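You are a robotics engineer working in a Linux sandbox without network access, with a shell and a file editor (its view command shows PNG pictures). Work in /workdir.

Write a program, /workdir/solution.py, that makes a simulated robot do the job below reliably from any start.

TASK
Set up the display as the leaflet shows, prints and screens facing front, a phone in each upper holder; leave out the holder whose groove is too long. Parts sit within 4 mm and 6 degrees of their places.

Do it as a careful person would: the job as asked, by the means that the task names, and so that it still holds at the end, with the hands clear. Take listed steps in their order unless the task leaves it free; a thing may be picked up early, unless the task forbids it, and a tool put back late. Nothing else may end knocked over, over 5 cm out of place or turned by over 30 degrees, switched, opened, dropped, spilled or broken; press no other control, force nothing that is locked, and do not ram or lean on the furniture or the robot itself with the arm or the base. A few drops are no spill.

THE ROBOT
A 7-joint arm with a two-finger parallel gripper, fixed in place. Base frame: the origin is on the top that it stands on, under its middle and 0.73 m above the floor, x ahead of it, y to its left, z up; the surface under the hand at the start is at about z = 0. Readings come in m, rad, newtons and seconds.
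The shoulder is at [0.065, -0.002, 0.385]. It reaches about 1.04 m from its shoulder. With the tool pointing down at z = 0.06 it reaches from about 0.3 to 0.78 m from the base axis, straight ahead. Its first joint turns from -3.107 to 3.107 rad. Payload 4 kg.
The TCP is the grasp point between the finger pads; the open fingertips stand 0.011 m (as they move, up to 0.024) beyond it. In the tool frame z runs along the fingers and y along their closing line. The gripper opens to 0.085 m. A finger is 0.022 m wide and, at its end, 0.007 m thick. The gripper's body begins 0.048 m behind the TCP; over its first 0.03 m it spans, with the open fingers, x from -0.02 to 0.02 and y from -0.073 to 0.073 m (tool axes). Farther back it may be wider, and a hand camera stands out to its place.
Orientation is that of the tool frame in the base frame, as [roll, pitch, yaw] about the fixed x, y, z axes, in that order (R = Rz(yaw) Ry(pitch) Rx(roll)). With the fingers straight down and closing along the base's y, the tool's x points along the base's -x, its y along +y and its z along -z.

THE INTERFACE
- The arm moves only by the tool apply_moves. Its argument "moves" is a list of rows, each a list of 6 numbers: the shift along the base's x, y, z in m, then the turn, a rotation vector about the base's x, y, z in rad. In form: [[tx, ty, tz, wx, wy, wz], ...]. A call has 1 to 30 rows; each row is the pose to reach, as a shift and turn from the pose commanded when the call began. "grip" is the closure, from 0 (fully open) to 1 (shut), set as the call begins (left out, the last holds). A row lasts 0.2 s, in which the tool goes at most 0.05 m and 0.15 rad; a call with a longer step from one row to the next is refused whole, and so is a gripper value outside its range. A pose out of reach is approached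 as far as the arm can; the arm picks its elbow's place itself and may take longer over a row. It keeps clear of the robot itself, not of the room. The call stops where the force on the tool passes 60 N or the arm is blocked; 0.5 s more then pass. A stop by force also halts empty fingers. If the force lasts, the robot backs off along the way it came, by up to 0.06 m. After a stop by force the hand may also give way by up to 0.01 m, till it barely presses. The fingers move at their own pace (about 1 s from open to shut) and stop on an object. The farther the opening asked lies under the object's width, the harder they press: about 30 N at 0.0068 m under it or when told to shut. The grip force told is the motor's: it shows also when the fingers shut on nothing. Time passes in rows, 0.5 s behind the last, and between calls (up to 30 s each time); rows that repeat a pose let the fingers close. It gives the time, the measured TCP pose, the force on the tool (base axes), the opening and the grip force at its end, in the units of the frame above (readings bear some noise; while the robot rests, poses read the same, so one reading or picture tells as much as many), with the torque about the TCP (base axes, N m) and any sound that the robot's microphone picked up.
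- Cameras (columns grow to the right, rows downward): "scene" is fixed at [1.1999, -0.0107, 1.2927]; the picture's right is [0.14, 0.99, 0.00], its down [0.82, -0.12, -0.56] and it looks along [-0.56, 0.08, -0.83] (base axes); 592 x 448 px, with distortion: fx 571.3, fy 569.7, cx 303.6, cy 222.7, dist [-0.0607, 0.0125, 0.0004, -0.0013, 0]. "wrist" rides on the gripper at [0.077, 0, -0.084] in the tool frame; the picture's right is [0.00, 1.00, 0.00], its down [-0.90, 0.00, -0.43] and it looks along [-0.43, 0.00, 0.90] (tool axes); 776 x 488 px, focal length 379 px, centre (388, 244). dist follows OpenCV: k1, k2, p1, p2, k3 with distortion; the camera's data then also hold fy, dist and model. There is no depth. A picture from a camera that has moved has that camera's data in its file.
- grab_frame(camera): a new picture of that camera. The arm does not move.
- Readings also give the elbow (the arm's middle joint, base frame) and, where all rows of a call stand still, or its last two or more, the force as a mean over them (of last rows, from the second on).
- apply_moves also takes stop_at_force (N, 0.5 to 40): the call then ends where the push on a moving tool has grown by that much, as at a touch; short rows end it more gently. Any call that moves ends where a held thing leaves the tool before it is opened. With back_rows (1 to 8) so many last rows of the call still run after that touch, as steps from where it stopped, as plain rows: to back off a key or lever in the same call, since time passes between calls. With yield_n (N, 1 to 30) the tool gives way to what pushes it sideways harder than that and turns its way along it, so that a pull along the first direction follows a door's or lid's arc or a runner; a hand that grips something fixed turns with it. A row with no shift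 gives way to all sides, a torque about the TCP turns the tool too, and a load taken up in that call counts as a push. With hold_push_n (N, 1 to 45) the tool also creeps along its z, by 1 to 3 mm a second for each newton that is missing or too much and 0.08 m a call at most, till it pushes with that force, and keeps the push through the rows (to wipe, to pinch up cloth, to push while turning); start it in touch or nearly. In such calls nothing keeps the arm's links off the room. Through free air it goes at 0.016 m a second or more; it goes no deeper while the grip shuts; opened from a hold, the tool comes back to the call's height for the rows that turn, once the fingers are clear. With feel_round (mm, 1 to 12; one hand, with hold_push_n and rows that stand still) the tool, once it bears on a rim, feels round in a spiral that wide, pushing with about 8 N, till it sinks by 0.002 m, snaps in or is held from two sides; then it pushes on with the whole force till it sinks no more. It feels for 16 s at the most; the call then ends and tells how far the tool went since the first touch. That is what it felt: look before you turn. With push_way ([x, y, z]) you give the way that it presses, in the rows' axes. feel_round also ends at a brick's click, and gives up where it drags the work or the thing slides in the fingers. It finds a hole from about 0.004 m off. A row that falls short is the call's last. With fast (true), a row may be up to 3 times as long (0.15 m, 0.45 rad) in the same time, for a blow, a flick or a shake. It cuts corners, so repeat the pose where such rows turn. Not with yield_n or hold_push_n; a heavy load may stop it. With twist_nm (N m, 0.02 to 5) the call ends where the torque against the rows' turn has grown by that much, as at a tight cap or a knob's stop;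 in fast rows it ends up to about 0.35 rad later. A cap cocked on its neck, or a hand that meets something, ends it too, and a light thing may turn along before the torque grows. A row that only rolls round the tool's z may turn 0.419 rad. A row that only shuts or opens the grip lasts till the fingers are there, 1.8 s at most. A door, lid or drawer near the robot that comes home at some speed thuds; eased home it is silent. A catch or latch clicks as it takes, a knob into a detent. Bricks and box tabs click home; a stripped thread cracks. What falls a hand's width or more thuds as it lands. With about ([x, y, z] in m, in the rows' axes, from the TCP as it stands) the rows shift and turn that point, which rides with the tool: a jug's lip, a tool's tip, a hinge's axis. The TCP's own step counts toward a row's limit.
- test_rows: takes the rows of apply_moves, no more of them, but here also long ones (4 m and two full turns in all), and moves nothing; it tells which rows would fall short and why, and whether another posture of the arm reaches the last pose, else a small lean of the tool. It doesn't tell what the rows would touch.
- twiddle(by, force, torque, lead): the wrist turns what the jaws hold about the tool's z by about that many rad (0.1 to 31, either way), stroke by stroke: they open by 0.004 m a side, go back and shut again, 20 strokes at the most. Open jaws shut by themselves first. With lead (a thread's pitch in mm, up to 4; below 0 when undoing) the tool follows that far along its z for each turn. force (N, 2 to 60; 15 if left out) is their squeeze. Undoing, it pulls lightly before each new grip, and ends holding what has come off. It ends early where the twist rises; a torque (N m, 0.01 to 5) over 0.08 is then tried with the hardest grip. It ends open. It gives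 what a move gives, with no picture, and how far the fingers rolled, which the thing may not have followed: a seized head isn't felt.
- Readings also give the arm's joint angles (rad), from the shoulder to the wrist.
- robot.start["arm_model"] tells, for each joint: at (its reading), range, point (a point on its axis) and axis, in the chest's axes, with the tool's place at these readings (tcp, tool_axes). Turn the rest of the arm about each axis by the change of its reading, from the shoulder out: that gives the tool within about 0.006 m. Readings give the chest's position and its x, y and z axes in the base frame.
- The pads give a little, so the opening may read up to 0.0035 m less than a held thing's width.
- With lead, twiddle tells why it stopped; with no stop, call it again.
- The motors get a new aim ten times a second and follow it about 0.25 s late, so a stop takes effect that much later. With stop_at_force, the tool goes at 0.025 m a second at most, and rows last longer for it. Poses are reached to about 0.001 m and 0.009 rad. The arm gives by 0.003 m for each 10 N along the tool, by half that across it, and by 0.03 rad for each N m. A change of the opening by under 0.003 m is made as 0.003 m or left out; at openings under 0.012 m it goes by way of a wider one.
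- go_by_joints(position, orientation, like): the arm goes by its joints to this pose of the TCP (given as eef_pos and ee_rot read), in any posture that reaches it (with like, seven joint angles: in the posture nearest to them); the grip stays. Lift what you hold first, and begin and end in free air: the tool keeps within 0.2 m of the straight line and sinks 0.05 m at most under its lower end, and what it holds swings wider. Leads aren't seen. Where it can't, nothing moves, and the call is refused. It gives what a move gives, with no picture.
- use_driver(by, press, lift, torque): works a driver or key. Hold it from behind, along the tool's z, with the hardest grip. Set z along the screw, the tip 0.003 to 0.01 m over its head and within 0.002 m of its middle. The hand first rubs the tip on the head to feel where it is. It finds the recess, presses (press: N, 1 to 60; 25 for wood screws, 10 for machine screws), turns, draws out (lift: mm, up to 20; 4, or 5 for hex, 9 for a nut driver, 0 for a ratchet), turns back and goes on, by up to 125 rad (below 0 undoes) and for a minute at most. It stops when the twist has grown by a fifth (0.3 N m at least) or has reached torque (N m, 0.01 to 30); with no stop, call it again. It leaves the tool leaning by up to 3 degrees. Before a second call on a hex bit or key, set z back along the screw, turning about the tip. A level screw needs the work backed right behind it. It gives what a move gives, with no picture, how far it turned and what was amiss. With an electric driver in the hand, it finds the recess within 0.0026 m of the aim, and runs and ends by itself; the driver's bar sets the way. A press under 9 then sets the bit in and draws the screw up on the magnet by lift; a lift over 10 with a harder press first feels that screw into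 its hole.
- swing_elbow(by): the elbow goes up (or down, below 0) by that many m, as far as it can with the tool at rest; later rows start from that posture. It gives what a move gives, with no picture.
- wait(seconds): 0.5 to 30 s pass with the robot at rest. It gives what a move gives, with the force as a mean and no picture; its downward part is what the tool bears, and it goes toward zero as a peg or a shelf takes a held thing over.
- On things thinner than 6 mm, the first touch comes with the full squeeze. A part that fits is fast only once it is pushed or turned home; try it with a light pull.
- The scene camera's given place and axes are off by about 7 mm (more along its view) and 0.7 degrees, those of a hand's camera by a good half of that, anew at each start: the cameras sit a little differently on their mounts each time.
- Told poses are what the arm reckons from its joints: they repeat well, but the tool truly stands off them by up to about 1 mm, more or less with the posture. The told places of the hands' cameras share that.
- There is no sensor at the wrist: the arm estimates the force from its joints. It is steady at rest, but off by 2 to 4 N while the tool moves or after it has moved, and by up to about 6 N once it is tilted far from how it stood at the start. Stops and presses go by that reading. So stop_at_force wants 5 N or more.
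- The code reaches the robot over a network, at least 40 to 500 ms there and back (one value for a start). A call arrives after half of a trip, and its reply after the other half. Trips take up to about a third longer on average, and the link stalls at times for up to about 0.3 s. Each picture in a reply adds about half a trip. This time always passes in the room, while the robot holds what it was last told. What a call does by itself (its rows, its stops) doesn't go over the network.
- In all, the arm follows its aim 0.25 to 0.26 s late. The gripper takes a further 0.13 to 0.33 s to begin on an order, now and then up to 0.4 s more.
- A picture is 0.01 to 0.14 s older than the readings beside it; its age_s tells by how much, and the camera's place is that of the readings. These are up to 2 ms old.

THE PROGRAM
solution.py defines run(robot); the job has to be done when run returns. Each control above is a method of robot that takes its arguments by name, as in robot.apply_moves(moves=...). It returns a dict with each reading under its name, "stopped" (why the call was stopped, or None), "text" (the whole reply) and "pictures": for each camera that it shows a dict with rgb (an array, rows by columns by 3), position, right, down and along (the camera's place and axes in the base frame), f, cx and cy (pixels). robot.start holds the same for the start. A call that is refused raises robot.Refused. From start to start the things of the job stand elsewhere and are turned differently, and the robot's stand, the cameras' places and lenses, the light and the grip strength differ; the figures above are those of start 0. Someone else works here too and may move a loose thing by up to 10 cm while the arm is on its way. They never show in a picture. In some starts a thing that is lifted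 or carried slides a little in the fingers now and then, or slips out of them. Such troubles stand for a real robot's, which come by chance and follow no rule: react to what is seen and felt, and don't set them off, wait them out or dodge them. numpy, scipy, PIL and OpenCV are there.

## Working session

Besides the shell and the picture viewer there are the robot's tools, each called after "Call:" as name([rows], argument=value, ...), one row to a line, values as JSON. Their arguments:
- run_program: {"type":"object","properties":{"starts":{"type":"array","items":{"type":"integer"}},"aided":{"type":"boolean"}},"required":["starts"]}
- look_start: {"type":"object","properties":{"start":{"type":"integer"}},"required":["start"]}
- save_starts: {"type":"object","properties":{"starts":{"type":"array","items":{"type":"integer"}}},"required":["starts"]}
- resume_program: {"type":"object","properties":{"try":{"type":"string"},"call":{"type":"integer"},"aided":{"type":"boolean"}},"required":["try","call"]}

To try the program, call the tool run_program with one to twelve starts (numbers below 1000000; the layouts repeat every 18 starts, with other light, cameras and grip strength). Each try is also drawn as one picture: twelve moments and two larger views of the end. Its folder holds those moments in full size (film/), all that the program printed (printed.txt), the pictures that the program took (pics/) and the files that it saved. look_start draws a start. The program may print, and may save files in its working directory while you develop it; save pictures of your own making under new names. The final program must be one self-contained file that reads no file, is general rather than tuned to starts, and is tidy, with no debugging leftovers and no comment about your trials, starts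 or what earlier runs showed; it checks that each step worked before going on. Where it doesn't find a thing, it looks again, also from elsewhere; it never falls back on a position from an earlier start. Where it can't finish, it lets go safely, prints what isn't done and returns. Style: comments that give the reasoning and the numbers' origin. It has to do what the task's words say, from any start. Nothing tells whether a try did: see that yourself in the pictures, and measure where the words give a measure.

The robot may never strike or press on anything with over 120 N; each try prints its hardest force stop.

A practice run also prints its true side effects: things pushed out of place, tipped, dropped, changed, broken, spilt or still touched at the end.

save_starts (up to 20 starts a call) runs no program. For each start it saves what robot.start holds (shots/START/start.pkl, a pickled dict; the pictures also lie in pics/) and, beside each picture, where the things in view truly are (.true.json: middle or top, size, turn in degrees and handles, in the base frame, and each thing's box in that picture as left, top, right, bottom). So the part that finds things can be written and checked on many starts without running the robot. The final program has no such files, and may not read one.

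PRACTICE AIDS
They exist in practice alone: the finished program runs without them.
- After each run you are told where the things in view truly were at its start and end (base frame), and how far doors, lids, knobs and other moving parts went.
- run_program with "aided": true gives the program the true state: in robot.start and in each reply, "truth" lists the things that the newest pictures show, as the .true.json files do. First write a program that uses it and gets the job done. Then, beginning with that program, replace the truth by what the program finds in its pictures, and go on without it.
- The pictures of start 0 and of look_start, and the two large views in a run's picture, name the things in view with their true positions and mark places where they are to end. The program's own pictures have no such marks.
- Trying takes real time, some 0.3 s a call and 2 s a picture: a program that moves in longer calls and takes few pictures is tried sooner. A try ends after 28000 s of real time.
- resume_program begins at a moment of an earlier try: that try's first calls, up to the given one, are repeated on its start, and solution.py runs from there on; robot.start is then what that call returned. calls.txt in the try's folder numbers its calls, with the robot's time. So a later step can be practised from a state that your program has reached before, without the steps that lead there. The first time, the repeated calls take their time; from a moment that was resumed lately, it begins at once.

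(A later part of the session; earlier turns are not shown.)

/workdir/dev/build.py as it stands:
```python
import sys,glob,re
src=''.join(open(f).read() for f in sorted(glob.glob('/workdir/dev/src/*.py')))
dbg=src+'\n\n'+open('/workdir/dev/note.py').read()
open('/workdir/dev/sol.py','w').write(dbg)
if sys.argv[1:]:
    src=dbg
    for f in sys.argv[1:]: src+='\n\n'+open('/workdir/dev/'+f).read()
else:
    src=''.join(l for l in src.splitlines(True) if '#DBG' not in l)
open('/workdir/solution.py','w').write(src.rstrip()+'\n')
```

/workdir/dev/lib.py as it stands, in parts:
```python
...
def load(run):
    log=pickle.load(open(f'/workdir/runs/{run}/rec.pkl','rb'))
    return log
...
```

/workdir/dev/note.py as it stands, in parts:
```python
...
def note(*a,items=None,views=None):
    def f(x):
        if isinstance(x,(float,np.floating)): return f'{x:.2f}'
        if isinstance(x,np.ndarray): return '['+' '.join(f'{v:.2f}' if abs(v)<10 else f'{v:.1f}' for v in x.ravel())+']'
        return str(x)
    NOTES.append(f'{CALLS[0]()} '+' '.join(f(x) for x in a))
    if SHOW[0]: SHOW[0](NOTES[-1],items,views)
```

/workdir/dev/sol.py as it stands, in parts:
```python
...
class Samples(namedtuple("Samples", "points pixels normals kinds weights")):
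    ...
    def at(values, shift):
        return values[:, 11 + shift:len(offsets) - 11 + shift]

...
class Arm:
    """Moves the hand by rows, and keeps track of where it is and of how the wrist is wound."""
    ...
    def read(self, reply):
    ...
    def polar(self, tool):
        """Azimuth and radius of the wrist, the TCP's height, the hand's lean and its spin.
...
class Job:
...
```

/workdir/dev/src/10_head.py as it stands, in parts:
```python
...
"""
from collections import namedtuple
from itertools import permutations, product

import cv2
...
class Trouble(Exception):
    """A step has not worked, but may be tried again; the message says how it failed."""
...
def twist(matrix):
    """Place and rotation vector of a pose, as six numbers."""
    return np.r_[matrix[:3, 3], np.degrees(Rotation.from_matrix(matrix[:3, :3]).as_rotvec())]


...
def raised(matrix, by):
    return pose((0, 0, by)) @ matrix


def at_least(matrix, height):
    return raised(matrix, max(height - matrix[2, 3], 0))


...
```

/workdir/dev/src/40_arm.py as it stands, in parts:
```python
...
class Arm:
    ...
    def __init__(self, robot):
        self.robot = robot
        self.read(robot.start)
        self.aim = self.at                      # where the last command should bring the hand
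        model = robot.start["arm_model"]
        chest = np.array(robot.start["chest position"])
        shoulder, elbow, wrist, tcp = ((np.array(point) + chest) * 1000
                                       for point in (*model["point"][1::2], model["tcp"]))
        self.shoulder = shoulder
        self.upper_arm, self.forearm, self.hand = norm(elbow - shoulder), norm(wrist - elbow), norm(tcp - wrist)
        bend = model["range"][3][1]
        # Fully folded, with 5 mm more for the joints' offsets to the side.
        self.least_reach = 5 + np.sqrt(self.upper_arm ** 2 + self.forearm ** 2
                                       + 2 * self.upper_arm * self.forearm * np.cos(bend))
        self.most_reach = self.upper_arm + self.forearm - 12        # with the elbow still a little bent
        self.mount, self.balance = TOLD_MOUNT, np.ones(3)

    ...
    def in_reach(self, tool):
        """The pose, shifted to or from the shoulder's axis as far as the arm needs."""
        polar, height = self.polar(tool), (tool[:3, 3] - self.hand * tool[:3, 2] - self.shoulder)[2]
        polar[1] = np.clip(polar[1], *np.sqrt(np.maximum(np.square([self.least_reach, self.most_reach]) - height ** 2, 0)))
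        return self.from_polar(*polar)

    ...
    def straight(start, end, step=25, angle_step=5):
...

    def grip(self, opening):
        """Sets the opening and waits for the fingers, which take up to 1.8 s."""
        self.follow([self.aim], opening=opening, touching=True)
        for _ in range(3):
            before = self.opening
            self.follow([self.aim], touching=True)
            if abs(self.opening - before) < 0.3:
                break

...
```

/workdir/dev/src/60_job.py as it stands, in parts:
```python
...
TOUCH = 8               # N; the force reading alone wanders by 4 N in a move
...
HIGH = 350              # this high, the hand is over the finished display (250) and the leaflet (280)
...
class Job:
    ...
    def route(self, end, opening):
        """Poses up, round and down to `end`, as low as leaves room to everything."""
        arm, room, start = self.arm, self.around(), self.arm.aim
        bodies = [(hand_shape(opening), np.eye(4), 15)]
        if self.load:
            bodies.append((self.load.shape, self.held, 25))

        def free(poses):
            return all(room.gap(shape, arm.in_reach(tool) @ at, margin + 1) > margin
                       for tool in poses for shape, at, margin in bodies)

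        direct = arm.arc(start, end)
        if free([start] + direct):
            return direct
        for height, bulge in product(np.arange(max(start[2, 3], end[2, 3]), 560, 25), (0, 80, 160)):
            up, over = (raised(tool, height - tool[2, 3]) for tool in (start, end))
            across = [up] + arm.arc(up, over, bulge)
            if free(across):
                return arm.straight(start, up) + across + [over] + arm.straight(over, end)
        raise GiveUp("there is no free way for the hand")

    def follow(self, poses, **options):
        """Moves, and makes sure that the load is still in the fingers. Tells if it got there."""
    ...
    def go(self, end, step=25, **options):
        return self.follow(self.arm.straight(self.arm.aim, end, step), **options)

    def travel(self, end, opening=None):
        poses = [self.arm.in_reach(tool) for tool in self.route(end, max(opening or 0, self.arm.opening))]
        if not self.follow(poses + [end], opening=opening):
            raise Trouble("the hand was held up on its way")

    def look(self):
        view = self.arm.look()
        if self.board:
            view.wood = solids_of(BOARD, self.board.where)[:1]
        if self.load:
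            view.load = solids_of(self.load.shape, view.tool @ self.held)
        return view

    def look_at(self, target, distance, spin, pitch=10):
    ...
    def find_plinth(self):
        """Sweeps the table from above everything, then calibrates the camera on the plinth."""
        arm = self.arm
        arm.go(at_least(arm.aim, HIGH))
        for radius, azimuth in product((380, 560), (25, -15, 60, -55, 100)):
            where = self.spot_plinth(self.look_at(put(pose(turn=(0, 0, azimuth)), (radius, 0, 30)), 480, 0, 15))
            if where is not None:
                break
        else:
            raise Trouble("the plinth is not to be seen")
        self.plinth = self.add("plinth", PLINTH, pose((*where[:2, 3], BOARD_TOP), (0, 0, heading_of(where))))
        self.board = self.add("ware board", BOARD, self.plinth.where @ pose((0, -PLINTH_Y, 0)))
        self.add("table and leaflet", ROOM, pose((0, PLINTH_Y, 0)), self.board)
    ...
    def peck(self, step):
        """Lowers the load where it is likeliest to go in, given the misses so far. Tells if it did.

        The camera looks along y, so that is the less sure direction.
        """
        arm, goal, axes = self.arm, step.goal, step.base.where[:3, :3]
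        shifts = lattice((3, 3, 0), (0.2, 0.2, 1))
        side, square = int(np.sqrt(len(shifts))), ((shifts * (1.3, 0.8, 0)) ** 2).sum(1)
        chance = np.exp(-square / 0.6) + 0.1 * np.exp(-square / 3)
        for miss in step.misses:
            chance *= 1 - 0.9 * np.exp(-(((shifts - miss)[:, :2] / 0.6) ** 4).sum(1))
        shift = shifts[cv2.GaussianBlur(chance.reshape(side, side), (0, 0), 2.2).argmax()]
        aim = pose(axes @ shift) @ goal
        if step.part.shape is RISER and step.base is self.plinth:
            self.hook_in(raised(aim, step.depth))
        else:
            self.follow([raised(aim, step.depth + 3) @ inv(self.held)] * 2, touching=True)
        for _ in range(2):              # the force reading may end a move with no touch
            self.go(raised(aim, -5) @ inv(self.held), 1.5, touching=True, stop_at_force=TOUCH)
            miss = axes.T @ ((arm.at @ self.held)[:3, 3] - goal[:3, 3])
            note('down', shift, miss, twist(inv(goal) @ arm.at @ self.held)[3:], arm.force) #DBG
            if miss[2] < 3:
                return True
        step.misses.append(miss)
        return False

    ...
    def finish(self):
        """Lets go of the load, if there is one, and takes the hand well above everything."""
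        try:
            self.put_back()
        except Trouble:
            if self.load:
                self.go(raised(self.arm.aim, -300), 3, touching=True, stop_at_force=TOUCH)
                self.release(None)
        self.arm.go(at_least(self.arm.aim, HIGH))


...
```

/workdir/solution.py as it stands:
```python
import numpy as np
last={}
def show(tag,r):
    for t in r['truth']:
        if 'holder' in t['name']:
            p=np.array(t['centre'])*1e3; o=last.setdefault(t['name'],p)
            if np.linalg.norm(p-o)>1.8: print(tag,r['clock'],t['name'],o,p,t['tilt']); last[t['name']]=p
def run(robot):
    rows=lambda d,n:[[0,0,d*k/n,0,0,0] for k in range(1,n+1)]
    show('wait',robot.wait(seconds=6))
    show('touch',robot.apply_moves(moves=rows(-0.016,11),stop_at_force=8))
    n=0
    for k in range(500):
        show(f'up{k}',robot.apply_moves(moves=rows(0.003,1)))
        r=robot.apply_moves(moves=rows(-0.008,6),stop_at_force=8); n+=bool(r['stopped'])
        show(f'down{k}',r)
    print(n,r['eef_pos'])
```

```bash
cd /workdir/dev; cat > t30.py <<'E'
from lib import *
class R:
    def __init__(s,st): s.start=st
def swivel(arm,r):
    w=arm.at[:3,3]-arm.hand*arm.at[:3,2]-arm.shoulder; e=np.array(r['elbow'])*1e3-arm.shoulder; u=w/norm(w)
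    up=np.array([0,0,1.])-u*u[2]; up/=norm(up); side=np.cross(u,up)
    return np.degrees(np.arctan2(e@side,e@up))
if __name__=='__main__':
  for run in sys.argv[2:]:
    log=load(run); arm=Arm(R(log[0][2])); prev=None; show=0; print('==',run)
    for i,(n,k,r) in enumerate(log):
        if 'joint angles' in r:
            arm.read(r); s=swivel(arm,r); p=arm.polar(arm.at)
            line=f'{i} n{len(k.get("moves",[]))} sw {s:.0f} az {p[0]:.0f} r {p[1]:.0f} z {p[2]:.0f} lean {p[3]:.0f},{p[4]:.0f} spin {p[5]:.0f} q {arm.joints.round().astype(int)} elbow {(np.array(r["elbow"])*1e3).round().astype(int)}'
            big=abs(s)>float(sys.argv[1]) or abs(arm.joints[2])>110
            if big and not show and prev: print('   ',prev)
            if (big and len(k.get('moves',[]))>8) or (show and not big): print('   ',line)
            show=big; prev=line
E
python3 t30.py 60 033_start53 033_start45 030_start33 026_start35 035_start38 | cut -c1-150 | head -90
```

```text
== 033_start53
    184 n26 sw 47 az 17 r 372 z 258 lean 12,8 spin 7 q [-32  44 -75 113  32  61 -34] elbow [ 298 -158  694]
    185 n26 sw 83 az -9 r 387 z 102 lean 33,16 spin 106 q [-53  89 -80 117  65  55  45] elbow [ 304 -343  398]
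    189 n11 sw 87 az -8 r 382 z 39 lean 38,15 spin 117 q [-53 100 -75 115  74  51  58] elbow [ 302 -338  320]
    194 n26 sw 59 az 6 r 345 z 275 lean 21,19 spin 51 q [-45  52 -86 118  27  65   3] elbow [ 280 -241  651]
== 033_start45
    150 n1 sw 52 az -13 r 304 z 70 lean 40,6 spin 105 q [-50  74 -50 131  88  11  26] elbow [ 315 -313  503]
    151 n11 sw 62 az -8 r 302 z 39 lean 40,3 spin 100 q [-49  85 -55 130 108  21   9] elbow [ 330 -320  426]
    154 n7 sw 58 az -8 r 302 z 89 lean 40,3 spin 100 q [-48  75 -57 132  95  17  15] elbow [ 325 -308  496]
== 030_start33
    209 n4 sw 31 az 54 r 437 z 87 lean 0,0 spin -34 q [ 29  53 -39 108  53  38 -81] elbow [357 154 640]
    211 n26 sw 66 az 43 r 438 z 275 lean 10,0 spin 90 q [ -1  58 -87  99  52  75  39] elbow [412 -14 616]
    213 n22 sw 35 az 54 r 368 z 276 lean -0,-10 spin -0 q [  7  33 -67 112  44  51 -42] elbow [286  20 740]
    321 n7 sw 23 az 7 r 344 z 109 lean -0,0 spin -7 q [-18  43 -33 125  54  28 -59] elbow [328 -92 696]
    323 n26 sw 66 az -26 r 179 z 350 lean 9,3 spin 99 q [-103   45 -127  129   28   77   36] elbow [ -22 -283  686]
    326 n26 sw 21 az -0 r 136 z 379 lean -0,-5 spin -1 q [-137   27 -151  128   15   71  -21] elbow [ -89 -114  762]
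    329 n26 sw 6 az 26 r 169 z 368 lean -10,3 spin -107 q [-131   18 -158  128   17   73 -115] elbow [-37 -86 785]
    331 n26 sw 42 az 9 r 171 z 370 lean 2,3 spin 19 q [ -92   32 -132  126   21   79  -22] elbow [  37 -219  744]
    332 n19 sw 90 az -3 r 174 z 372 lean 10,3 spin 106 q [ -66   56 -137  126   31   89   23] elbow [ 186 -321  626]
    334 n26 sw 31 az 24 r 144 z 382 lean -0,-5 spin -1 q [ -97   30 -144  127   20   74  -32] elbow [  18 -201  752]
    337 n19 sw 7 az 32 r 169 z 382 lean -5,-0 spin -89 q [-124   19 -158  125   12   73  -96] elbow [ -31 -105  783]
    339 n26 sw 44 az 10 r 172 z 376 lean 4,2 spin 32 q [ -89   33 -132  125   20   78  -10] elbow [  48 -224  741]
    340 n17 sw 84 az -2 r 173 z 371 lean 9,3 spin 106 q [ -69   53 -135  126   30   87   27] elbow [ 166 -316  642]
    342 n26 sw 29 az 24 r 143 z 382 lean 0,-5 spin -0 q [-100   29 -146  127   19   73  -29] elbow [   7 -193  755]
    345 n19 sw 7 az 32 r 170 z 382 lean -5,-0 spin -89 q [-123   19 -158  125   12   73  -96] elbow [ -30 -104  783]
    347 n26 sw 44 az 11 r 172 z 375 lean 4,2 spin 32 q [ -88   33 -132  125   20   78  -10] elbow [  50 -225  740]
    348 n17 sw 86 az -3 r 175 z 372 lean 10,3 spin 106 q [ -68   54 -135  126   30   88   26] elbow [ 173 -319  635]
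    350 n26 sw 30 az 25 r 143 z 382 lean -0,-5 spin -1 q [ -99   29 -145  127   19   74  -30] elbow [  11 -196  754]
    353 n19 sw 7 az 32 r 170 z 382 lean -5,-0 spin -89 q [-122   19 -157  125   13   73  -96] elbow [ -28 -106  783]
    355 n26 sw 45 az 11 r 173 z 375 lean 4,2 spin 32 q [ -87   34 -132  125   21   78  -11] elbow [  56 -229  738]
    356 n17 sw 88 az -2 r 174 z 372 lean 10,3 spin 106 q [ -67   55 -136  126   31   88   25] elbow [ 180 -319  632]
    358 n26 sw 31 az 24 r 144 z 382 lean -0,-5 spin -0 q [ -98   29 -144  127   19   74  -30] elbow [  15 -199  753]
    361 n19 sw 7 az 33 r 170 z 382 lean -5,0 spin -90 q [-121   19 -157  125   13   74  -97] elbow [ -25 -108  783]
    363 n26 sw 47 az 11 r 174 z 376 lean 4,2 spin 31 q [ -85   34 -131  125   21   79  -13] elbow [  64 -233  735]
    364 n17 sw 88 az -2 r 173 z 371 lean 10,3 spin 106 q [ -66   55 -136  127   31   88   23] elbow [ 183 -319  630]
    366 n26 sw 32 az 25 r 144 z 382 lean -0,-5 spin -1 q [ -97   30 -144  127   20   74  -32] elbow [  20 -202  752]
    369 n19 sw 6 az 33 r 169 z 382 lean -5,-0 spin -89 q [-124   19 -158  125   12   73  -96] elbow [ -31 -104  783]
    371 n26 sw 42 az 11 r 171 z 376 lean 4,2 spin 31 q [ -90   32 -133  125   19   77   -9] elbow [  45 -220  744]
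    372 n17 sw 84 az -3 r 173 z 372 lean 10,3 spin 106 q [ -69   53 -135  126   30   87   28] elbow [ 162 -318  642]
    374 n26 sw 28 az 24 r 144 z 382 lean -0,-5 spin -1 q [-101   28 -146  127   18   73  -29] elbow [   6 -191  756]
    377 n19 sw 7 az 32 r 170 z 382 lean -5,-0 spin -88 q [-123   19 -158  125   12   73  -95] elbow [ -29 -104  783]
    379 n26 sw 44 az 11 r 171 z 375 lean 4,1 spin 32 q [ -89   33 -133  125   20   78  -10] elbow [  49 -225  741]
    380 n17 sw 85 az -2 r 174 z 371 lean 9,3 spin 106 q [ -68   53 -135  126   30   87   27] elbow [ 168 -317  640]
    382 n26 sw 29 az 25 r 143 z 382 lean -0,-5 spin -1 q [ -99   29 -145  127   19   73  -30] elbow [  11 -195  755]
    385 n19 sw 7 az 33 r 169 z 382 lean -5,-0 spin -89 q [-123   19 -158  125   13   73  -96] elbow [ -28 -105  783]
    387 n26 sw 45 az 11 r 172 z 375 lean 4,2 spin 32 q [ -87   34 -132  125   21   78  -11] elbow [  56 -229  738]
    388 n17 sw 87 az -2 r 172 z 372 lean 10,3 spin 106 q [ -67   54 -136  126   30   88   25] elbow [ 174 -318  636]
    390 n26 sw 30 az 24 r 145 z 382 lean -0,-5 spin -1 q [ -99   29 -145  127   19   74  -30] elbow [  12 -196  755]
    393 n19 sw 7 az 33 r 170 z 382 lean -5,-0 spin -89 q [-122   19 -157  125   13   73  -97] elbow [ -27 -107  783]
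    395 n26 sw 47 az 11 r 172 z 375 lean 4,2 spin 32 q [ -86   34 -132  125   21   78  -12] elbow [  60 -233  735]
    396 n17 sw 88 az -3 r 174 z 371 lean 10,3 spin 107 q [ -67   55 -136  127   31   88   24] elbow [ 181 -320  631]
    398 n26 sw 31 az 25 r 143 z 382 lean -0,-5 spin -1 q [ -97   30 -144  127   20   74  -32] elbow [  18 -201  752]
    401 n19 sw 7 az 33 r 170 z 382 lean -5,0 spin -89 q [-123   19 -158  125   13   73  -96] elbow [ -29 -104  783]
    403 n26 sw 45 az 10 r 174 z 375 lean 4,2 spin 32 q [ -87   34 -131  125   20   78  -11] elbow [  56 -229  738]
    404 n17 sw 87 az -2 r 173 z 371 lean 10,3 spin 106 q [ -67   54 -136  127   30   88   26] elbow [ 174 -319  635]
    406 n26 sw 30 az 24 r 144 z 382 lean 0,-5 spin -1 q [ -99   29 -145  127   19   74  -30] elbow [  12 -196  754]
    409 n19 sw 7 az 33 r 169 z 382 lean -5,-0 spin -90 q [-122   19 -158  125   13   73  -97] elbow [ -28 -107  783]
    411 n26 sw 46 az 11 r 173 z 375 lean 4,2 spin 31 q [ -86   34 -132  125   21   78  -12] elbow [  60 -231  737]
    412 n17 sw 87 az -2 r 174 z 371 lean 9,3 spin 106 q [ -67   55 -136  126   31   88   25] elbow [ 179 -319  632]
    414 n26 sw 31 az 24 r 145 z 382 lean -0,-5 spin -1 q [ -97   29 -144  127   20   74  -32] elbow [  18 -200  753]
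    417 n19 sw 6 az 33 r 170 z 382 lean -5,-0 spin -89 q [-123   19 -158  125   12   73  -96] elbow [ -30 -103  783]
== 026_start35
    540 n7 sw -18 az -54 r 256 z 288 lean -1,1 spin 54 q [ 23  13  91 129 -15  52  77] elbow [156  27 794]
    544 n1 sw -3 az -68 r 222 z 271 lean 7,-3 spin 68 q [ 32   1 105 137 -12  42  82] elbow [ 80  -4 805]
    544 n1 sw -3 az -68 r 222 z 271 lean 7,-3 spin 68 q [ 32   1 105 137 -12  42  82] elbow [ 80  -4 805]
    545 n10 sw 13 az -67 r 224 z 231 lean 7,-3 spin 67 q [ 55 -14 118 141  11  30  54] elbow [ 18 -85 795]
    548 n12 sw 12 az -55 r 254 z 239 lean -1,0 spin 54 q [ 74 -14 125 135  20  39  36] elbow [ 48 -99 794]
    556 n11 sw 9 az -68 r 226 z 232 lean 7,-3 spin 67 q [ 62 -11 129 140   3  30  65] elbow [ 38 -75 799]
    559 n12 sw 9 az -54 r 256 z 239 lean -1,1 spin 53 q [ 82 -13 134 134  16  39  40] elbow [ 64 -89 796]
    567 n10 sw 6 az -67 r 225 z 232 lean 7,-3 spin 67 q [ 71 -10 139 140  -1  30  70] elbow [ 54 -67 800]
    570 n12 sw 6 az -54 r 254 z 240 lean -1,0 spin 54 q [ 87 -11 142 134  13  38  45] elbow [ 73 -78 798]
    575 n9 sw -4 az -70 r 222 z 280 lean 8,-3 spin 70 q [ 69   1 146 135 -12  45  85] elbow [ 80   5 805]
    578 n11 sw 3 az -68 r 223 z 231 lean 7,-3 spin 68 q [ 77  -9 148 140  -6  30  76] elbow [ 64 -62 801]
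    581 n13 sw 4 az -55 r 254 z 239 lean -1,0 spin 54 q [ 93 -10 149 134  10  37  48] elbow [ 81 -72 799]
    586 n9 sw -4 az -69 r 224 z 280 lean 7,-2 spin 69 q [ 78   1 153 135 -11  45  82] elbow [ 79   4 806]
    589 n10 sw 3 az -68 r 223 z 232 lean 7,-3 spin 68 q [ 79  -8 150 140  -7  30  77] elbow [ 67 -59 802]
    592 n13 sw 4 az -55 r 255 z 239 lean -1,1 spin 54 q [ 95 -10 151 134  10  38  49] elbow [ 83 -71 799]
    600 n11 sw 3 az -67 r 225 z 232 lean 7,-3 spin 67 q [ 78  -8 148 140  -5  31  74] elbow [ 65 -61 801]
    603 n13 sw 4 az -55 r 253 z 239 lean -1,0 spin 54 q [ 93 -10 149 135  10  37  48] elbow [ 81 -71 799]
    611 n10 sw 3 az -68 r 225 z 232 lean 7,-3 spin 67 q [ 80  -8 150 140  -6  31  75] elbow [ 66 -61 801]
    614 n12 sw 4 az -54 r 252 z 239 lean -1,0 spin 54 q [ 94 -10 151 135  10  37  48] elbow [ 82 -69 800]
    619 n9 sw -4 az -69 r 221 z 281 lean 7,-3 spin 69 q [ 79   1 155 135 -11  45  83] elbow [ 79   7 805]
    622 n10 sw 3 az -68 r 223 z 231 lean 7,-3 spin 68 q [ 81  -8 152 140  -7  30  77] elbow [ 68 -60 802]
    625 n13 sw 4 az -54 r 257 z 239 lean -1,1 spin 54 q [ 96 -10 152 134   9  38  49] elbow [ 85 -71 799]
    630 n21 sw 8 az -6 r 258 z 278 lean -4,22 spin 11 q [122 -10 126 133  13  63   0] elbow [110 -52 800]
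    633 n11 sw 13 az -7 r 235 z 230 lean -5,21 spin 12 q [126 -17 131 141  21  52  -8] elbow [143 -88 788]
    636 n17 sw 20 az -4 r 306 z 238 lean -5,31 spin 8 q [136 -28 135 130  22  65 -16] elbow [ 211 -121  759]
    644 n10 sw 12 az -9 r 231 z 230 lean -4,20 spin 12 q [125 -16 132 141  19  50  -6] elbow [136 -81 791]
    647 n17 sw 20 az -5 r 308 z 239 lean -5,31 spin 8 q [136 -28 134 130  22  65 -16] elbow [ 212 -124  758]
    655 n11 sw 12 az -9 r 233 z 230 lean -4,20 spin 12 q [125 -16 132 141  19  50  -6] elbow [137 -83 790]
```

```bash
cd /workdir/dev; python3 - <<'E'
p='src/40_arm.py'; s=open(p).read()
old='''                self.aim = self.at
                return False
        if not touching:
'''
new='''                self.aim = self.at
                return False
            # The elbow drifts aside as the hand spins. Down there the forearm might sweep the display.
            if not touching and "stop_at_force" not in options and (np.abs(self.joints[1:3]) > (55, 30)).all():
                self.read(self.robot.swing_elbow(by=0.3))
                note('swung', self.joints, twist(inv(self.aim) @ self.at)) #DBG
        if not touching:
'''
assert old in s; s=s.replace(old,new)
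old='''    def grip(self, opening):'''
new='''    def rise(self, height):
        self.follow([self.in_reach(tool) for tool in self.straight(self.aim, at_least(self.aim, height))])

    def unwind(self, height):
        """Goes up, and there into the posture with the elbow on top and the arm untwisted."""
        self.rise(height + 50)                  # the hand may sink that far on the way
        azimuth, *_, spin = self.polar(self.aim)
        note('unwind', self.joints) #DBG
        with suppress(self.robot.Refused):      # then nothing has moved
            self.read(self.robot.go_by_joints(position=(self.aim[:3, 3] / 1000).tolist(),
                                              orientation=Rotation.from_matrix(self.aim[:3, :3]).as_euler("xyz").tolist(),
                                              like=np.radians((azimuth, 0, 0, 100, 0, 70, spin)).tolist()))
            self.aim = self.at
        note('unwound', self.joints) #DBG

    def grip(self, opening):'''
assert old in s; s=s.replace(old,new); open(p,'w').write(s)
p='src/10_head.py'; s=open(p).read()
s=s.replace('from collections import namedtuple\n','from collections import namedtuple\nfrom contextlib import suppress\n'); open(p,'w').write(s)
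p='src/60_job.py'; s=open(p).read()
old=s[s.index("    def travel(self, end"):s.index("    def look(self):")]
new='''    def travel(self, end, opening=None):
        """Goes through free air. An upper arm that has twisted past a right angle would take the
        first joint to its end, so it is unwound first; likewise if the hand is held up."""
        arm = self.arm
        for again in (False, True):
            if again or abs(arm.joints[2]) > 100:
                arm.unwind(HIGH + PHONE_SIZE[2] if self.load else HIGH)
            poses = [arm.in_reach(tool) for tool in self.route(end, max(opening or 0, arm.opening))]
            if self.follow(poses + [end], opening=opening):
                return
        raise Trouble("the hand was held up on its way")

'''
s=s.replace(old,new)
assert "        arm.go(at_least(arm.aim, HIGH))\n" in s
s=s.replace("        arm.go(at_least(arm.aim, HIGH))\n","        arm.unwind(HIGH)\n")
s=s.replace("        self.arm.go(at_least(self.arm.aim, HIGH))\n","        self.arm.rise(HIGH)\n")
old='''        for _ in range(2):              # the force reading may end a move with no touch
            self.go(raised(aim, -5) @ inv(self.held), 1.5, touching=True, stop_at_force=TOUCH)
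'''
new='''        # Tiles and holders seat by their own weight, and a press would jolt what stands on the display.
        press = 0.5 if step.part.shape in (TILE, HOLDER) else 5
        for _ in range(2):              # the force reading may end a move with no touch
            self.go(raised(aim, -press) @ inv(self.held), 1.5, touching=True, stop_at_force=TOUCH)
'''
assert old in s; s=s.replace(old,new)
open(p,'w').write(s)
E
grep -n "at_least" src/*.py; cat note.py | head -20; grep -n "SPOIL" -A6 ../runs/035_start71/notes.txt | cut -c1-140 | head -70
```

```text
src/10_head.py:58:def at_least(matrix, height):
src/40_arm.py:128:        self.follow([self.in_reach(tool) for tool in self.straight(self.aim, at_least(self.aim, height))])
src/60_job.py:105:        self.travel(next(good, arm.in_reach(at_least(easiest, HIGH))), FULL_OPENING)
NOTES=[]; SHOW=[None]; CALLS=[lambda:0]
def note(*a,items=None,views=None):
    def f(x):
        if isinstance(x,(float,np.floating)): return f'{x:.2f}'
        if isinstance(x,np.ndarray): return '['+' '.join(f'{v:.2f}' if abs(v)<10 else f'{v:.1f}' for v in x.ravel())+']'
        return str(x)
    NOTES.append(f'{CALLS[0]()} '+' '.join(f(x) for x in a))
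    if SHOW[0]: SHOW[0](NOTES[-1],items,views)
89:139 SPOIL yellow holder
90-142 down [0.00 0.00 0.00] [-0.86 0.34 2.22] [0.13 0.32 -0.23] [0.30 0.30 -3.00]
91-146 fit shelf [0.37 0.10 -0.14 -0.03 0.03 0.00] 0.89 354
92-146 fit yellow holder [-3.69 0.66 0.02 0.01 0.00 -1.24] 0.80 132
93-146 rests yellow holder [-3.69 0.66 0.02 0.01 0.00 -1.24] [3.74 1.24]
94-146 grasp yellow holder 2.39 [-0.87 -1.00 24.5] 179.30 10.76
95-148 fit yellow holder [-0.22 0.02 0.08 0.30 0.24 -0.04] 0.83 137
--
109:172 SPOIL purple holder
110-175 down [0.00 0.00 0.00] [-0.27 -0.18 2.02] [0.01 0.51 0.13] [0.30 0.70 1.00]
111-179 fit shelf [0.04 -0.23 0.10 -0.01 -0.01 0.07] 0.86 285
112-179 fit purple holder [2.60 -0.02 0.04 0.00 -0.01 0.94] 0.85 124
113-179 rests purple holder [2.60 -0.02 0.04 0.00 -0.01 0.94] [2.59 0.94]
114-179 grasp purple holder 19.92 [-3.14 -0.66 26.0] -175.25 50.12
115-181 fit purple holder [0.18 -0.06 0.18 0.15 -0.30 0.03] 0.86 128
--
140:220 SPOIL white holder
141-223 down [0.00 0.00 0.00] [-0.17 -0.27 1.55] [0.26 0.07 0.16] [0.50 -0.10 -1.10]
142-227 fit plinth [-0.04 0.02 -0.29 -0.00 -0.00 0.01] 0.99 235
143-227 fit white holder [2.64 1.74 0.01 0.00 -0.02 0.03] 0.93 153
144-227 rests white holder [2.64 1.74 0.01 0.00 -0.02 0.03] [3.14 0.04]
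145-227 grasp white holder 0.00 [0.00 10.0 25.5] -90.00 0.00
146-229 fit white holder [0.15 0.06 0.08 -0.00 -0.65 -0.26] 0.97 154
--
159:252 SPOIL red holder
160-255 down [0.00 0.00 0.00] [-0.28 -0.02 0.35] [0.07 0.24 -0.01] [-0.50 1.00 0.70]
161-259 fit plinth [0.17 -0.18 -0.10 -0.03 -0.02 -0.01] 0.94 214
162-259 fit red holder [-0.19 -3.85 -0.01 0.00 -0.00 -0.07] 0.87 154
163-259 rests red holder [-0.19 -3.85 -0.01 0.00 -0.00 -0.07] [3.86 0.07]
164-259 grasp red holder 0.00 [0.00 10.0 25.5] -90.00 0.00
165-261 fit red holder [-0.03 0.09 -0.03 0.08 -0.04 0.08] 0.87 153
```

```bash
cd /workdir/dev; cat > exp10.py <<'E'
_travel=Job.travel
def _t(self,end,opening=None):
    self.n=getattr(self,'n',0)+1
    if self.n%7==3 and self.n>9:
        arm=self.arm; arm.rise(560 if self.load else 400); az,*_,spin=arm.polar(arm.aim); sg=1 if az<0 else -1
        try:
            arm.read(arm.robot.go_by_joints(position=(arm.aim[:3,3]/1000).tolist(),orientation=Rotation.from_matrix(arm.aim[:3,:3]).as_euler('xyz').tolist(),like=np.radians((az+sg*140,-25,sg*140,100,0,70,spin)).tolist())); arm.aim=arm.at
            note('FLIP',arm.joints,self.load and self.load.name)
        except arm.robot.Refused: pass
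    return _travel(self,end,opening)
Job.travel=_t
E
python3 build.py hook.py exp10.py; python3 -c "import ast;ast.parse(open('/workdir/solution.py').read())"
```

```text
(no output)
```

Call:
run_program(starts=[63,59], aided=true)

```text
start 63: the program ran to its end; ended at 714 s after 333 calls; force stops 0; side effects: fair phone honey is still touched; picture: runs/039_start63/film.png
truly, at the start (base frame, m): display riser middle [0.212, -0.38, 0.057], turned 90.0 degrees; display riser middle [0.212, -0.322, 0.057], turned 90.0 degrees; display shelf middle [0.357, -0.55, 0.029], turned 169.0 degrees; green sign middle [0.307, -0.353, 0.062], turned 90.0 degrees; dummy phone middle [0.197, 0.115, 0.085], turned 90.0 degrees; yellow phone holder middle [0.31, 0.085, 0.033], turned 0.0 degrees; yellow name tile middle [0.442, -0.393, 0.027], turned 90.0 degrees; dummy phone middle [0.197, 0.23, 0.085], turned 90.0 degrees; purple phone holder middle [0.388, 0.179, 0.033], turned 102.0 degrees; purple name tile middle [0.442, -0.318, 0.027], turned 90.0 degrees; white phone holder middle [0.42, 0.085, 0.033], turned 0.0 degrees; white name tile middle [0.382, -0.393, 0.027], turned 90.0 degrees; red phone holder middle [0.31, 0.265, 0.032], turned 0.0 degrees; red name tile middle [0.382, -0.318, 0.027], turned 90.0 degrees; display plinth middle [0.292, -0.125, 0.021], turned 90.0 degrees; display ware board middle [0.312, -0.125, 0.021], turned 90.0 degrees
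truly, at the end (base frame, m): display riser middle [0.229, -0.26, 0.061], turned 90.0 degrees; display riser middle [0.229, 0.01, 0.061], turned 90.0 degrees; display shelf middle [0.23, -0.125, 0.112], turned 90.0 degrees; green sign middle [0.23, -0.124, 0.165], turned 90.0 degrees; dummy phone middle [0.198, 0.115, 0.526], turned 90.0 degrees; yellow phone holder middle [0.218, -0.21, 0.125], turned 0.0 degrees; yellow name tile middle [0.276, -0.21, 0.114], turned 90.0 degrees; dummy phone middle [0.197, 0.23, 0.085], turned 90.0 degrees; purple phone holder middle [0.218, -0.039, 0.125], turned 0.0 degrees; purple name tile middle [0.276, -0.039, 0.114], turned 90.0 degrees; white phone holder middle [0.342, -0.185, 0.048], turned -1.0 degrees; white name tile middle [0.4, -0.185, 0.037], turned 90.0 degrees; red phone holder middle [0.342, -0.064, 0.047], turned 0.0 degrees; red name tile middle [0.401, -0.064, 0.037], turned 90.0 degrees
Stopped: there is no free way for the hand
~~~~~~~^^^^^^^^^^^^^^^^^^^^^^^^^^^^^^^^^^^^^^^
  File "solution.py", line 1754, in _t
    return _travel(self,end,opening)
  File "solution.py", line 1068, in travel
    poses = [arm.in_reach(tool) for tool in self.route(end, max(opening or 0, arm.opening))]
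                                            ~~~~~~~~~~^^^^^^^^^^^^^^^^^^^^^^^^^^^^^^^^^^^^^
  File "solution.py", line 1045, in route
    raise GiveUp("there is no free way for the hand")
<run_path>.GiveUp: there is no free way for the hand

start 59: the program ran to its end; ended at 851 s after 368 calls; force stops 0; side effects: none; picture: runs/039_start59/film.png
truly, at the start (base frame, m): display riser middle [0.212, -0.28, 0.057], turned 90.0 degrees; display riser middle [0.212, -0.222, 0.057], turned 90.0 degrees; display shelf middle [0.312, -0.393, 0.029], turned 180.0 degrees; green sign middle [0.307, -0.253, 0.062], turned 90.0 degrees; dummy phone middle [0.197, 0.215, 0.085], turned 90.0 degrees; yellow phone holder middle [0.31, 0.185, 0.033], turned 0.0 degrees; yellow name tile middle [0.442, -0.293, 0.027], turned 90.0 degrees; dummy phone middle [0.197, 0.33, 0.085], turned 90.0 degrees; purple phone holder middle [0.42, 0.275, 0.033], turned 0.0 degrees; purple name tile middle [0.442, -0.218, 0.027], turned 90.0 degrees; white phone holder middle [0.42, 0.185, 0.033], turned 0.0 degrees; white name tile middle [0.382, -0.293, 0.027], turned 90.0 degrees; red phone holder middle [0.304, 0.376, 0.032], turned -92.0 degrees; red name tile middle [0.382, -0.218, 0.027], turned 90.0 degrees; display leaflet middle [-0.046, -0.356, 0.133], turned 91.0 degrees
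truly, at the end (base frame, m): display riser middle [0.229, -0.16, 0.061], turned 90.0 degrees; display riser middle [0.229, 0.11, 0.061], turned 90.0 degrees; display shelf middle [0.229, -0.024, 0.112], turned 90.0 degrees; green sign middle [0.23, -0.024, 0.165], turned 90.0 degrees; dummy phone middle [0.203, -0.11, 0.179], turned 90.0 degrees; yellow phone holder middle [0.217, -0.109, 0.125], turned 0.0 degrees; yellow name tile middle [0.275, -0.109, 0.114], turned 90.0 degrees; dummy phone middle [0.202, 0.061, 0.179], turned 89.0 degrees; purple phone holder middle [0.217, 0.061, 0.125], turned -1.0 degrees; purple name tile middle [0.275, 0.061, 0.114], turned 90.0 degrees; white phone holder middle [0.342, -0.085, 0.048], turned 0.0 degrees; white name tile middle [0.4, -0.086, 0.037], turned 90.0 degrees; red phone holder middle [0.342, 0.035, 0.047], turned 0.0 degrees; red name tile middle [0.4, 0.035, 0.037], turned 90.0 degrees; display plinth middle [0.292, -0.025, 0.021], turned 90.0 degrees; display ware board middle [0.312, -0.025, 0.021], turned 90.0 degrees
The display is set up.
```

```bash
cd /workdir/dev; for r in 039_start63 039_start59; do grep -E "FLIP|unw|swung|TROUBLE|STOP|REFUSED|LOW" ../runs/$r/notes.txt | cut -c1-150; python3 events.py $r | cut -c1-150; done; python3 t30.py 45 039_start63 039_start59 | cut -c1-150 | head -40; grep -h " down " ../runs/039_start59/notes.txt | cut -c1-100
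```

```text
1 unwind [-49.8 45.5 -94.4 88.9 45.6 93.8 137.4]
2 unwound [9.11 14.4 15.4 91.1 -3.90 74.7 -173.3]
26 FLIP [40.0 -4.53 9.00 113.0 0.92 61.0 -1.09] None
74 LOW ELBOW [-51.9 74.3 12.9 44.1 -1.49 72.5 46.0]
75 LOW ELBOW [-51.9 74.3 12.9 44.2 -1.49 72.4 46.0]
76 LOW ELBOW [-51.9 74.4 12.9 44.1 -1.49 72.5 46.0]
80 REFUSED it found no way there; nothing moved
151 FLIP [-113.9 -12.7 -129.6 97.5 -10.4 74.5 -14.0] None
152 unwind [-113.8 -12.6 -129.6 97.5 -10.4 74.5 -14.1]
153 unwound [32.1 8.02 4.41 98.9 -1.20 72.8 -27.9]
157 swung [-46.6 70.4 -39.9 130.4 -54.0 5.33 170.8] [-0.04 0.52 0.51 -0.02 -0.27 -0.06]
160 swung [-47.4 73.7 -42.3 130.5 -53.6 1.49 171.4] [0.27 -0.09 0.34 -0.50 0.09 -0.07]
161 LOW ELBOW [-44.4 81.0 -44.4 128.8 -36.0 -5.21 154.2]
162 LOW ELBOW [-44.3 80.9 -44.4 128.8 -36.1 -5.21 154.3]
163 LOW ELBOW [-44.3 80.9 -44.4 128.8 -36.1 -5.21 154.3]
165 swung [-43.9 71.7 -46.3 131.7 -32.1 -0.80 143.7] [-0.15 -0.13 -0.06 0.09 -0.13 0.01]
222 FLIP [-21.0 4.98 -11.1 103.5 7.91 79.1 40.7] None
274 REFUSED it found no way there; nothing moved
330 REFUSED it found no way there; nothing moved
330 TROUBLE giveup phone
331 TROUBLE giveup phone
== 039_start63 334
1 unwind [-67.1 13.5 4.70 92.0 -1.09 74.4 -108.0]
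2 unwound [-67.1 13.6 4.70 92.0 -1.09 74.5 -107.9]
27 FLIP [87.4 -13.5 134.1 97.6 11.7 63.4 -7.68] None
28 unwind [87.4 -13.5 134.1 97.6 11.7 63.3 -7.68]
29 unwound [-43.1 10.5 11.7 96.9 -2.69 62.6 4.01]
109 REFUSED it found no way there; nothing moved
184 FLIP [106.0 6.47 133.9 111.6 -5.90 72.2 29.2] None
185 unwind [105.9 6.47 133.9 111.6 -5.90 72.2 29.2]
186 unwound [-18.6 -2.81 -0.11 110.4 -0.80 71.3 18.2]
232 FLIP [100.0 7.22 133.4 112.2 -1.78 77.6 34.0] None
233 unwind [100.1 7.10 133.4 112.2 -1.72 77.6 34.0]
234 unwound [-28.5 -2.81 -4.81 110.8 2.29 77.5 23.0]
306 FLIP [-121.6 -4.41 -127.6 105.6 4.01 78.3 47.8] None
307 unwind [-121.6 -4.30 -127.6 105.6 4.01 78.3 47.8]
308 unwound [4.70 2.01 -8.71 106.5 6.70 78.9 39.4]
361 FLIP [-121.8 -4.58 -127.7 105.4 4.01 78.5 47.6] None
362 unwind [-121.7 -4.58 -127.6 105.4 3.90 78.4 47.6]
363 unwound [2.58 2.18 -10.9 106.3 6.82 79.1 39.1]
== 039_start59 369
  332 IN HAND dummy phone [-2.5  0.9  2.7] w 76.4 z 179.0 tilt 17 20
  354 IN HAND dummy phone [-3.8  0.1  3. ] w 76.4 z 179.0 tilt 16 21
== 039_start63
    2 n0 sw -4 az -2 r 413 z 400 lean 0,-0 spin -178 q [   9   14   15   91   -4   75 -173] elbow [166  11 792]
    150 n13 sw 5 az 29 r 367 z 400 lean 0,-0 spin -30 q [ 13   9 -18  98   3  73 -32] elbow [125   9 801]
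    153 n0 sw 0 az 29 r 366 z 401 lean 0,-0 spin -29 q [ 32   8   4  99  -1  73 -28] elbow [113  27 801]
    160 n0 sw 45 az -15 r 304 z 66 lean 45,8 spin 107 q [-47  74 -42 131 -54   1 171] elbow [ 327 -301  507]
    161 n10 sw 51 az -9 r 303 z 38 lean 45,4 spin 101 q [-44  81 -44 129 -36  -5 154] elbow [ 351 -295  455]
    167 n26 sw 10 az 5 r 291 z 274 lean 26,12 spin 41 q [-21  16 -30 129 -25  51  55] elbow [163 -46 790]
== 039_start59
    14 n26 sw 42 az -10 r 287 z 236 lean 6,2 spin 98 q [-65  37 -79 129  40  51  49] elbow [ 155 -231  723]
    17 n23 sw 49 az 32 r 410 z 304 lean 10,0 spin 90 q [-14  43 -77 102  36  66  50] elbow [329 -78 699]
    19 n22 sw 19 az 42 r 341 z 304 lean 0,-10 spin 0 q [  0  19 -53 114  23  46 -23] elbow [193  -8 784]
    26 n3 sw 3 az -52 r 380 z 401 lean -0,-10 spin 0 q [-61  11 -10  96   3  63  -1] elbow [ 94 -74 798]
    29 n0 sw -3 az -52 r 380 z 400 lean -0,-10 spin 0 q [-43  10  12  97  -3  63   4] elbow [113 -57 798]
    183 n12 sw -0 az -18 r 283 z 401 lean 1,-1 spin 17 q [-29  -3 -10 110  -1  72  19] elbow [ 40   5 805]
    186 n0 sw 0 az -17 r 283 z 400 lean 1,-1 spin 17 q [-19  -3   0 110  -1  71  18] elbow [ 39   1 805]
    231 n9 sw -2 az -22 r 282 z 400 lean -3,6 spin 22 q [-52  -2 -27 110   2  78  24] elbow [ 43  12 805]
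    234 n0 sw -0 az -22 r 281 z 400 lean -2,6 spin 22 q [-28  -3  -5 111   2  78  23] elbow [ 39   5 805]
    305 n2 sw 2 az 13 r 316 z 400 lean -6,7 spin 41 q [ -6   2 -19 106   7  79  39] elbow [ 75  -7 805]
    308 n0 sw 1 az 13 r 316 z 400 lean -6,7 spin 41 q [  5   2  -9 107   7  79  39] elbow [ 74  -4 805]
    360 n2 sw 1 az 14 r 317 z 401 lean -7,7 spin 41 q [ 14   2   0 107   7  79  40] elbow [ 75  -2 805]
    363 n0 sw 1 az 13 r 317 z 401 lean -6,7 spin 41 q [  3   2 -11 106   7  79  39] elbow [ 75  -5 805]
45 down [0.00 0.00 0.00] [-0.31 -0.19 0.47] [0.19 -0.18 0.04] [0.90 0.80 -0.30]
65 down [0.00 0.00 0.00] [0.58 0.75 0.08] [0.14 0.05 0.04] [1.90 0.10 1.30]
85 down [0.00 0.00 0.00] [-0.28 -0.78 6.72] [-0.12 -0.17 0.27] [0.10 -1.00 -1.20]
87 down [0.00 0.00 0.00] [0.52 -0.38 6.72] [-0.12 -0.17 0.27] [1.00 -0.30 -2.20]
95 down [-0.20 0.20 0.00] [0.79 -0.14 1.01] [0.16 -0.37 -0.15] [1.30 0.50 -2.10]
117 down [0.00 0.00 0.00] [0.13 -0.39 0.07] [-0.10 0.00 -0.02] [1.20 0.60 1.80]
137 down [0.00 0.00 0.00] [0.05 0.24 0.18] [-0.00 -0.01 -0.05] [2.20 0.00 1.20]
158 down [0.00 0.00 0.00] [0.22 -0.11 0.51] [-0.10 -0.17 -0.18] [1.30 -1.10 4.20]
178 down [0.00 0.00 0.00] [0.26 0.24 -0.49] [-0.08 -0.20 -0.13] [0.80 -0.10 1.10]
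202 down [0.00 0.00 0.00] [-0.08 -0.33 -0.11] [-0.06 0.05 0.32] [1.00 -1.20 1.50]
226 down [0.00 0.00 0.00] [0.20 0.39 -0.07] [0.29 0.04 0.12] [1.30 1.10 2.10]
250 down [0.00 0.00 0.00] [-0.01 -0.82 7.90] [-0.15 -0.01 -0.10] [1.90 0.30 -0.10]
251 down [0.00 0.00 0.00] [0.10 0.06 0.01] [0.31 -0.01 -0.04] [2.20 0.00 3.00]
270 down [0.00 0.00 0.00] [-0.46 0.37 0.33] [0.01 0.05 0.40] [1.40 1.50 0.90]
289 down [0.00 0.00 0.00] [0.26 -0.21 7.54] [-0.05 0.07 0.22] [-0.90 1.00 0.90]
291 down [0.00 0.00 0.00] [0.26 -0.11 7.44] [-0.05 0.07 0.22] [0.40 1.40 1.00]
298 down [-0.20 0.40 0.00] [-0.08 0.08 -0.14] [-0.25 -0.05 0.16] [1.20 1.00 1.50]
330 down [0.00 0.00 0.00] [0.57 0.72 -0.51] [0.26 -0.21 0.05] [0.10 -0.10 1.60]
352 down [0.00 0.00 0.00] [0.21 0.41 -0.39] [0.06 -0.15 -0.24] [1.20 0.10 1.80]
```

```bash
cd /workdir/dev; python3 - <<'E'
p='src/60_job.py'; s=open(p).read()
old='''        for height, bulge in product(np.arange(max(start[2, 3], end[2, 3]), 560, 25), (0, 80, 160)):
'''
new='''        lowest = max(start[2, 3], end[2, 3])
        for height, bulge in product(np.arange(lowest, max(lowest + 1, 560), 25), (0, 80, 160)):
'''
assert old in s; s=s.replace(old,new)
old='''        except Trouble:
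            if self.load:
                self.go(raised(self.arm.aim, -300), 3, touching=True, stop_at_force=TOUCH)
'''
new='''        except (Trouble, GiveUp):
            if self.load:                       # onto whatever is under it
                self.arm.go(raised(self.arm.aim, -self.arm.aim[2, 3]), 3, touching=True, stop_at_force=TOUCH)
'''
assert old in s; s=s.replace(old,new)
open(p,'w').write(s)
E
python3 build.py hook.py
```

```text
(no output)
```

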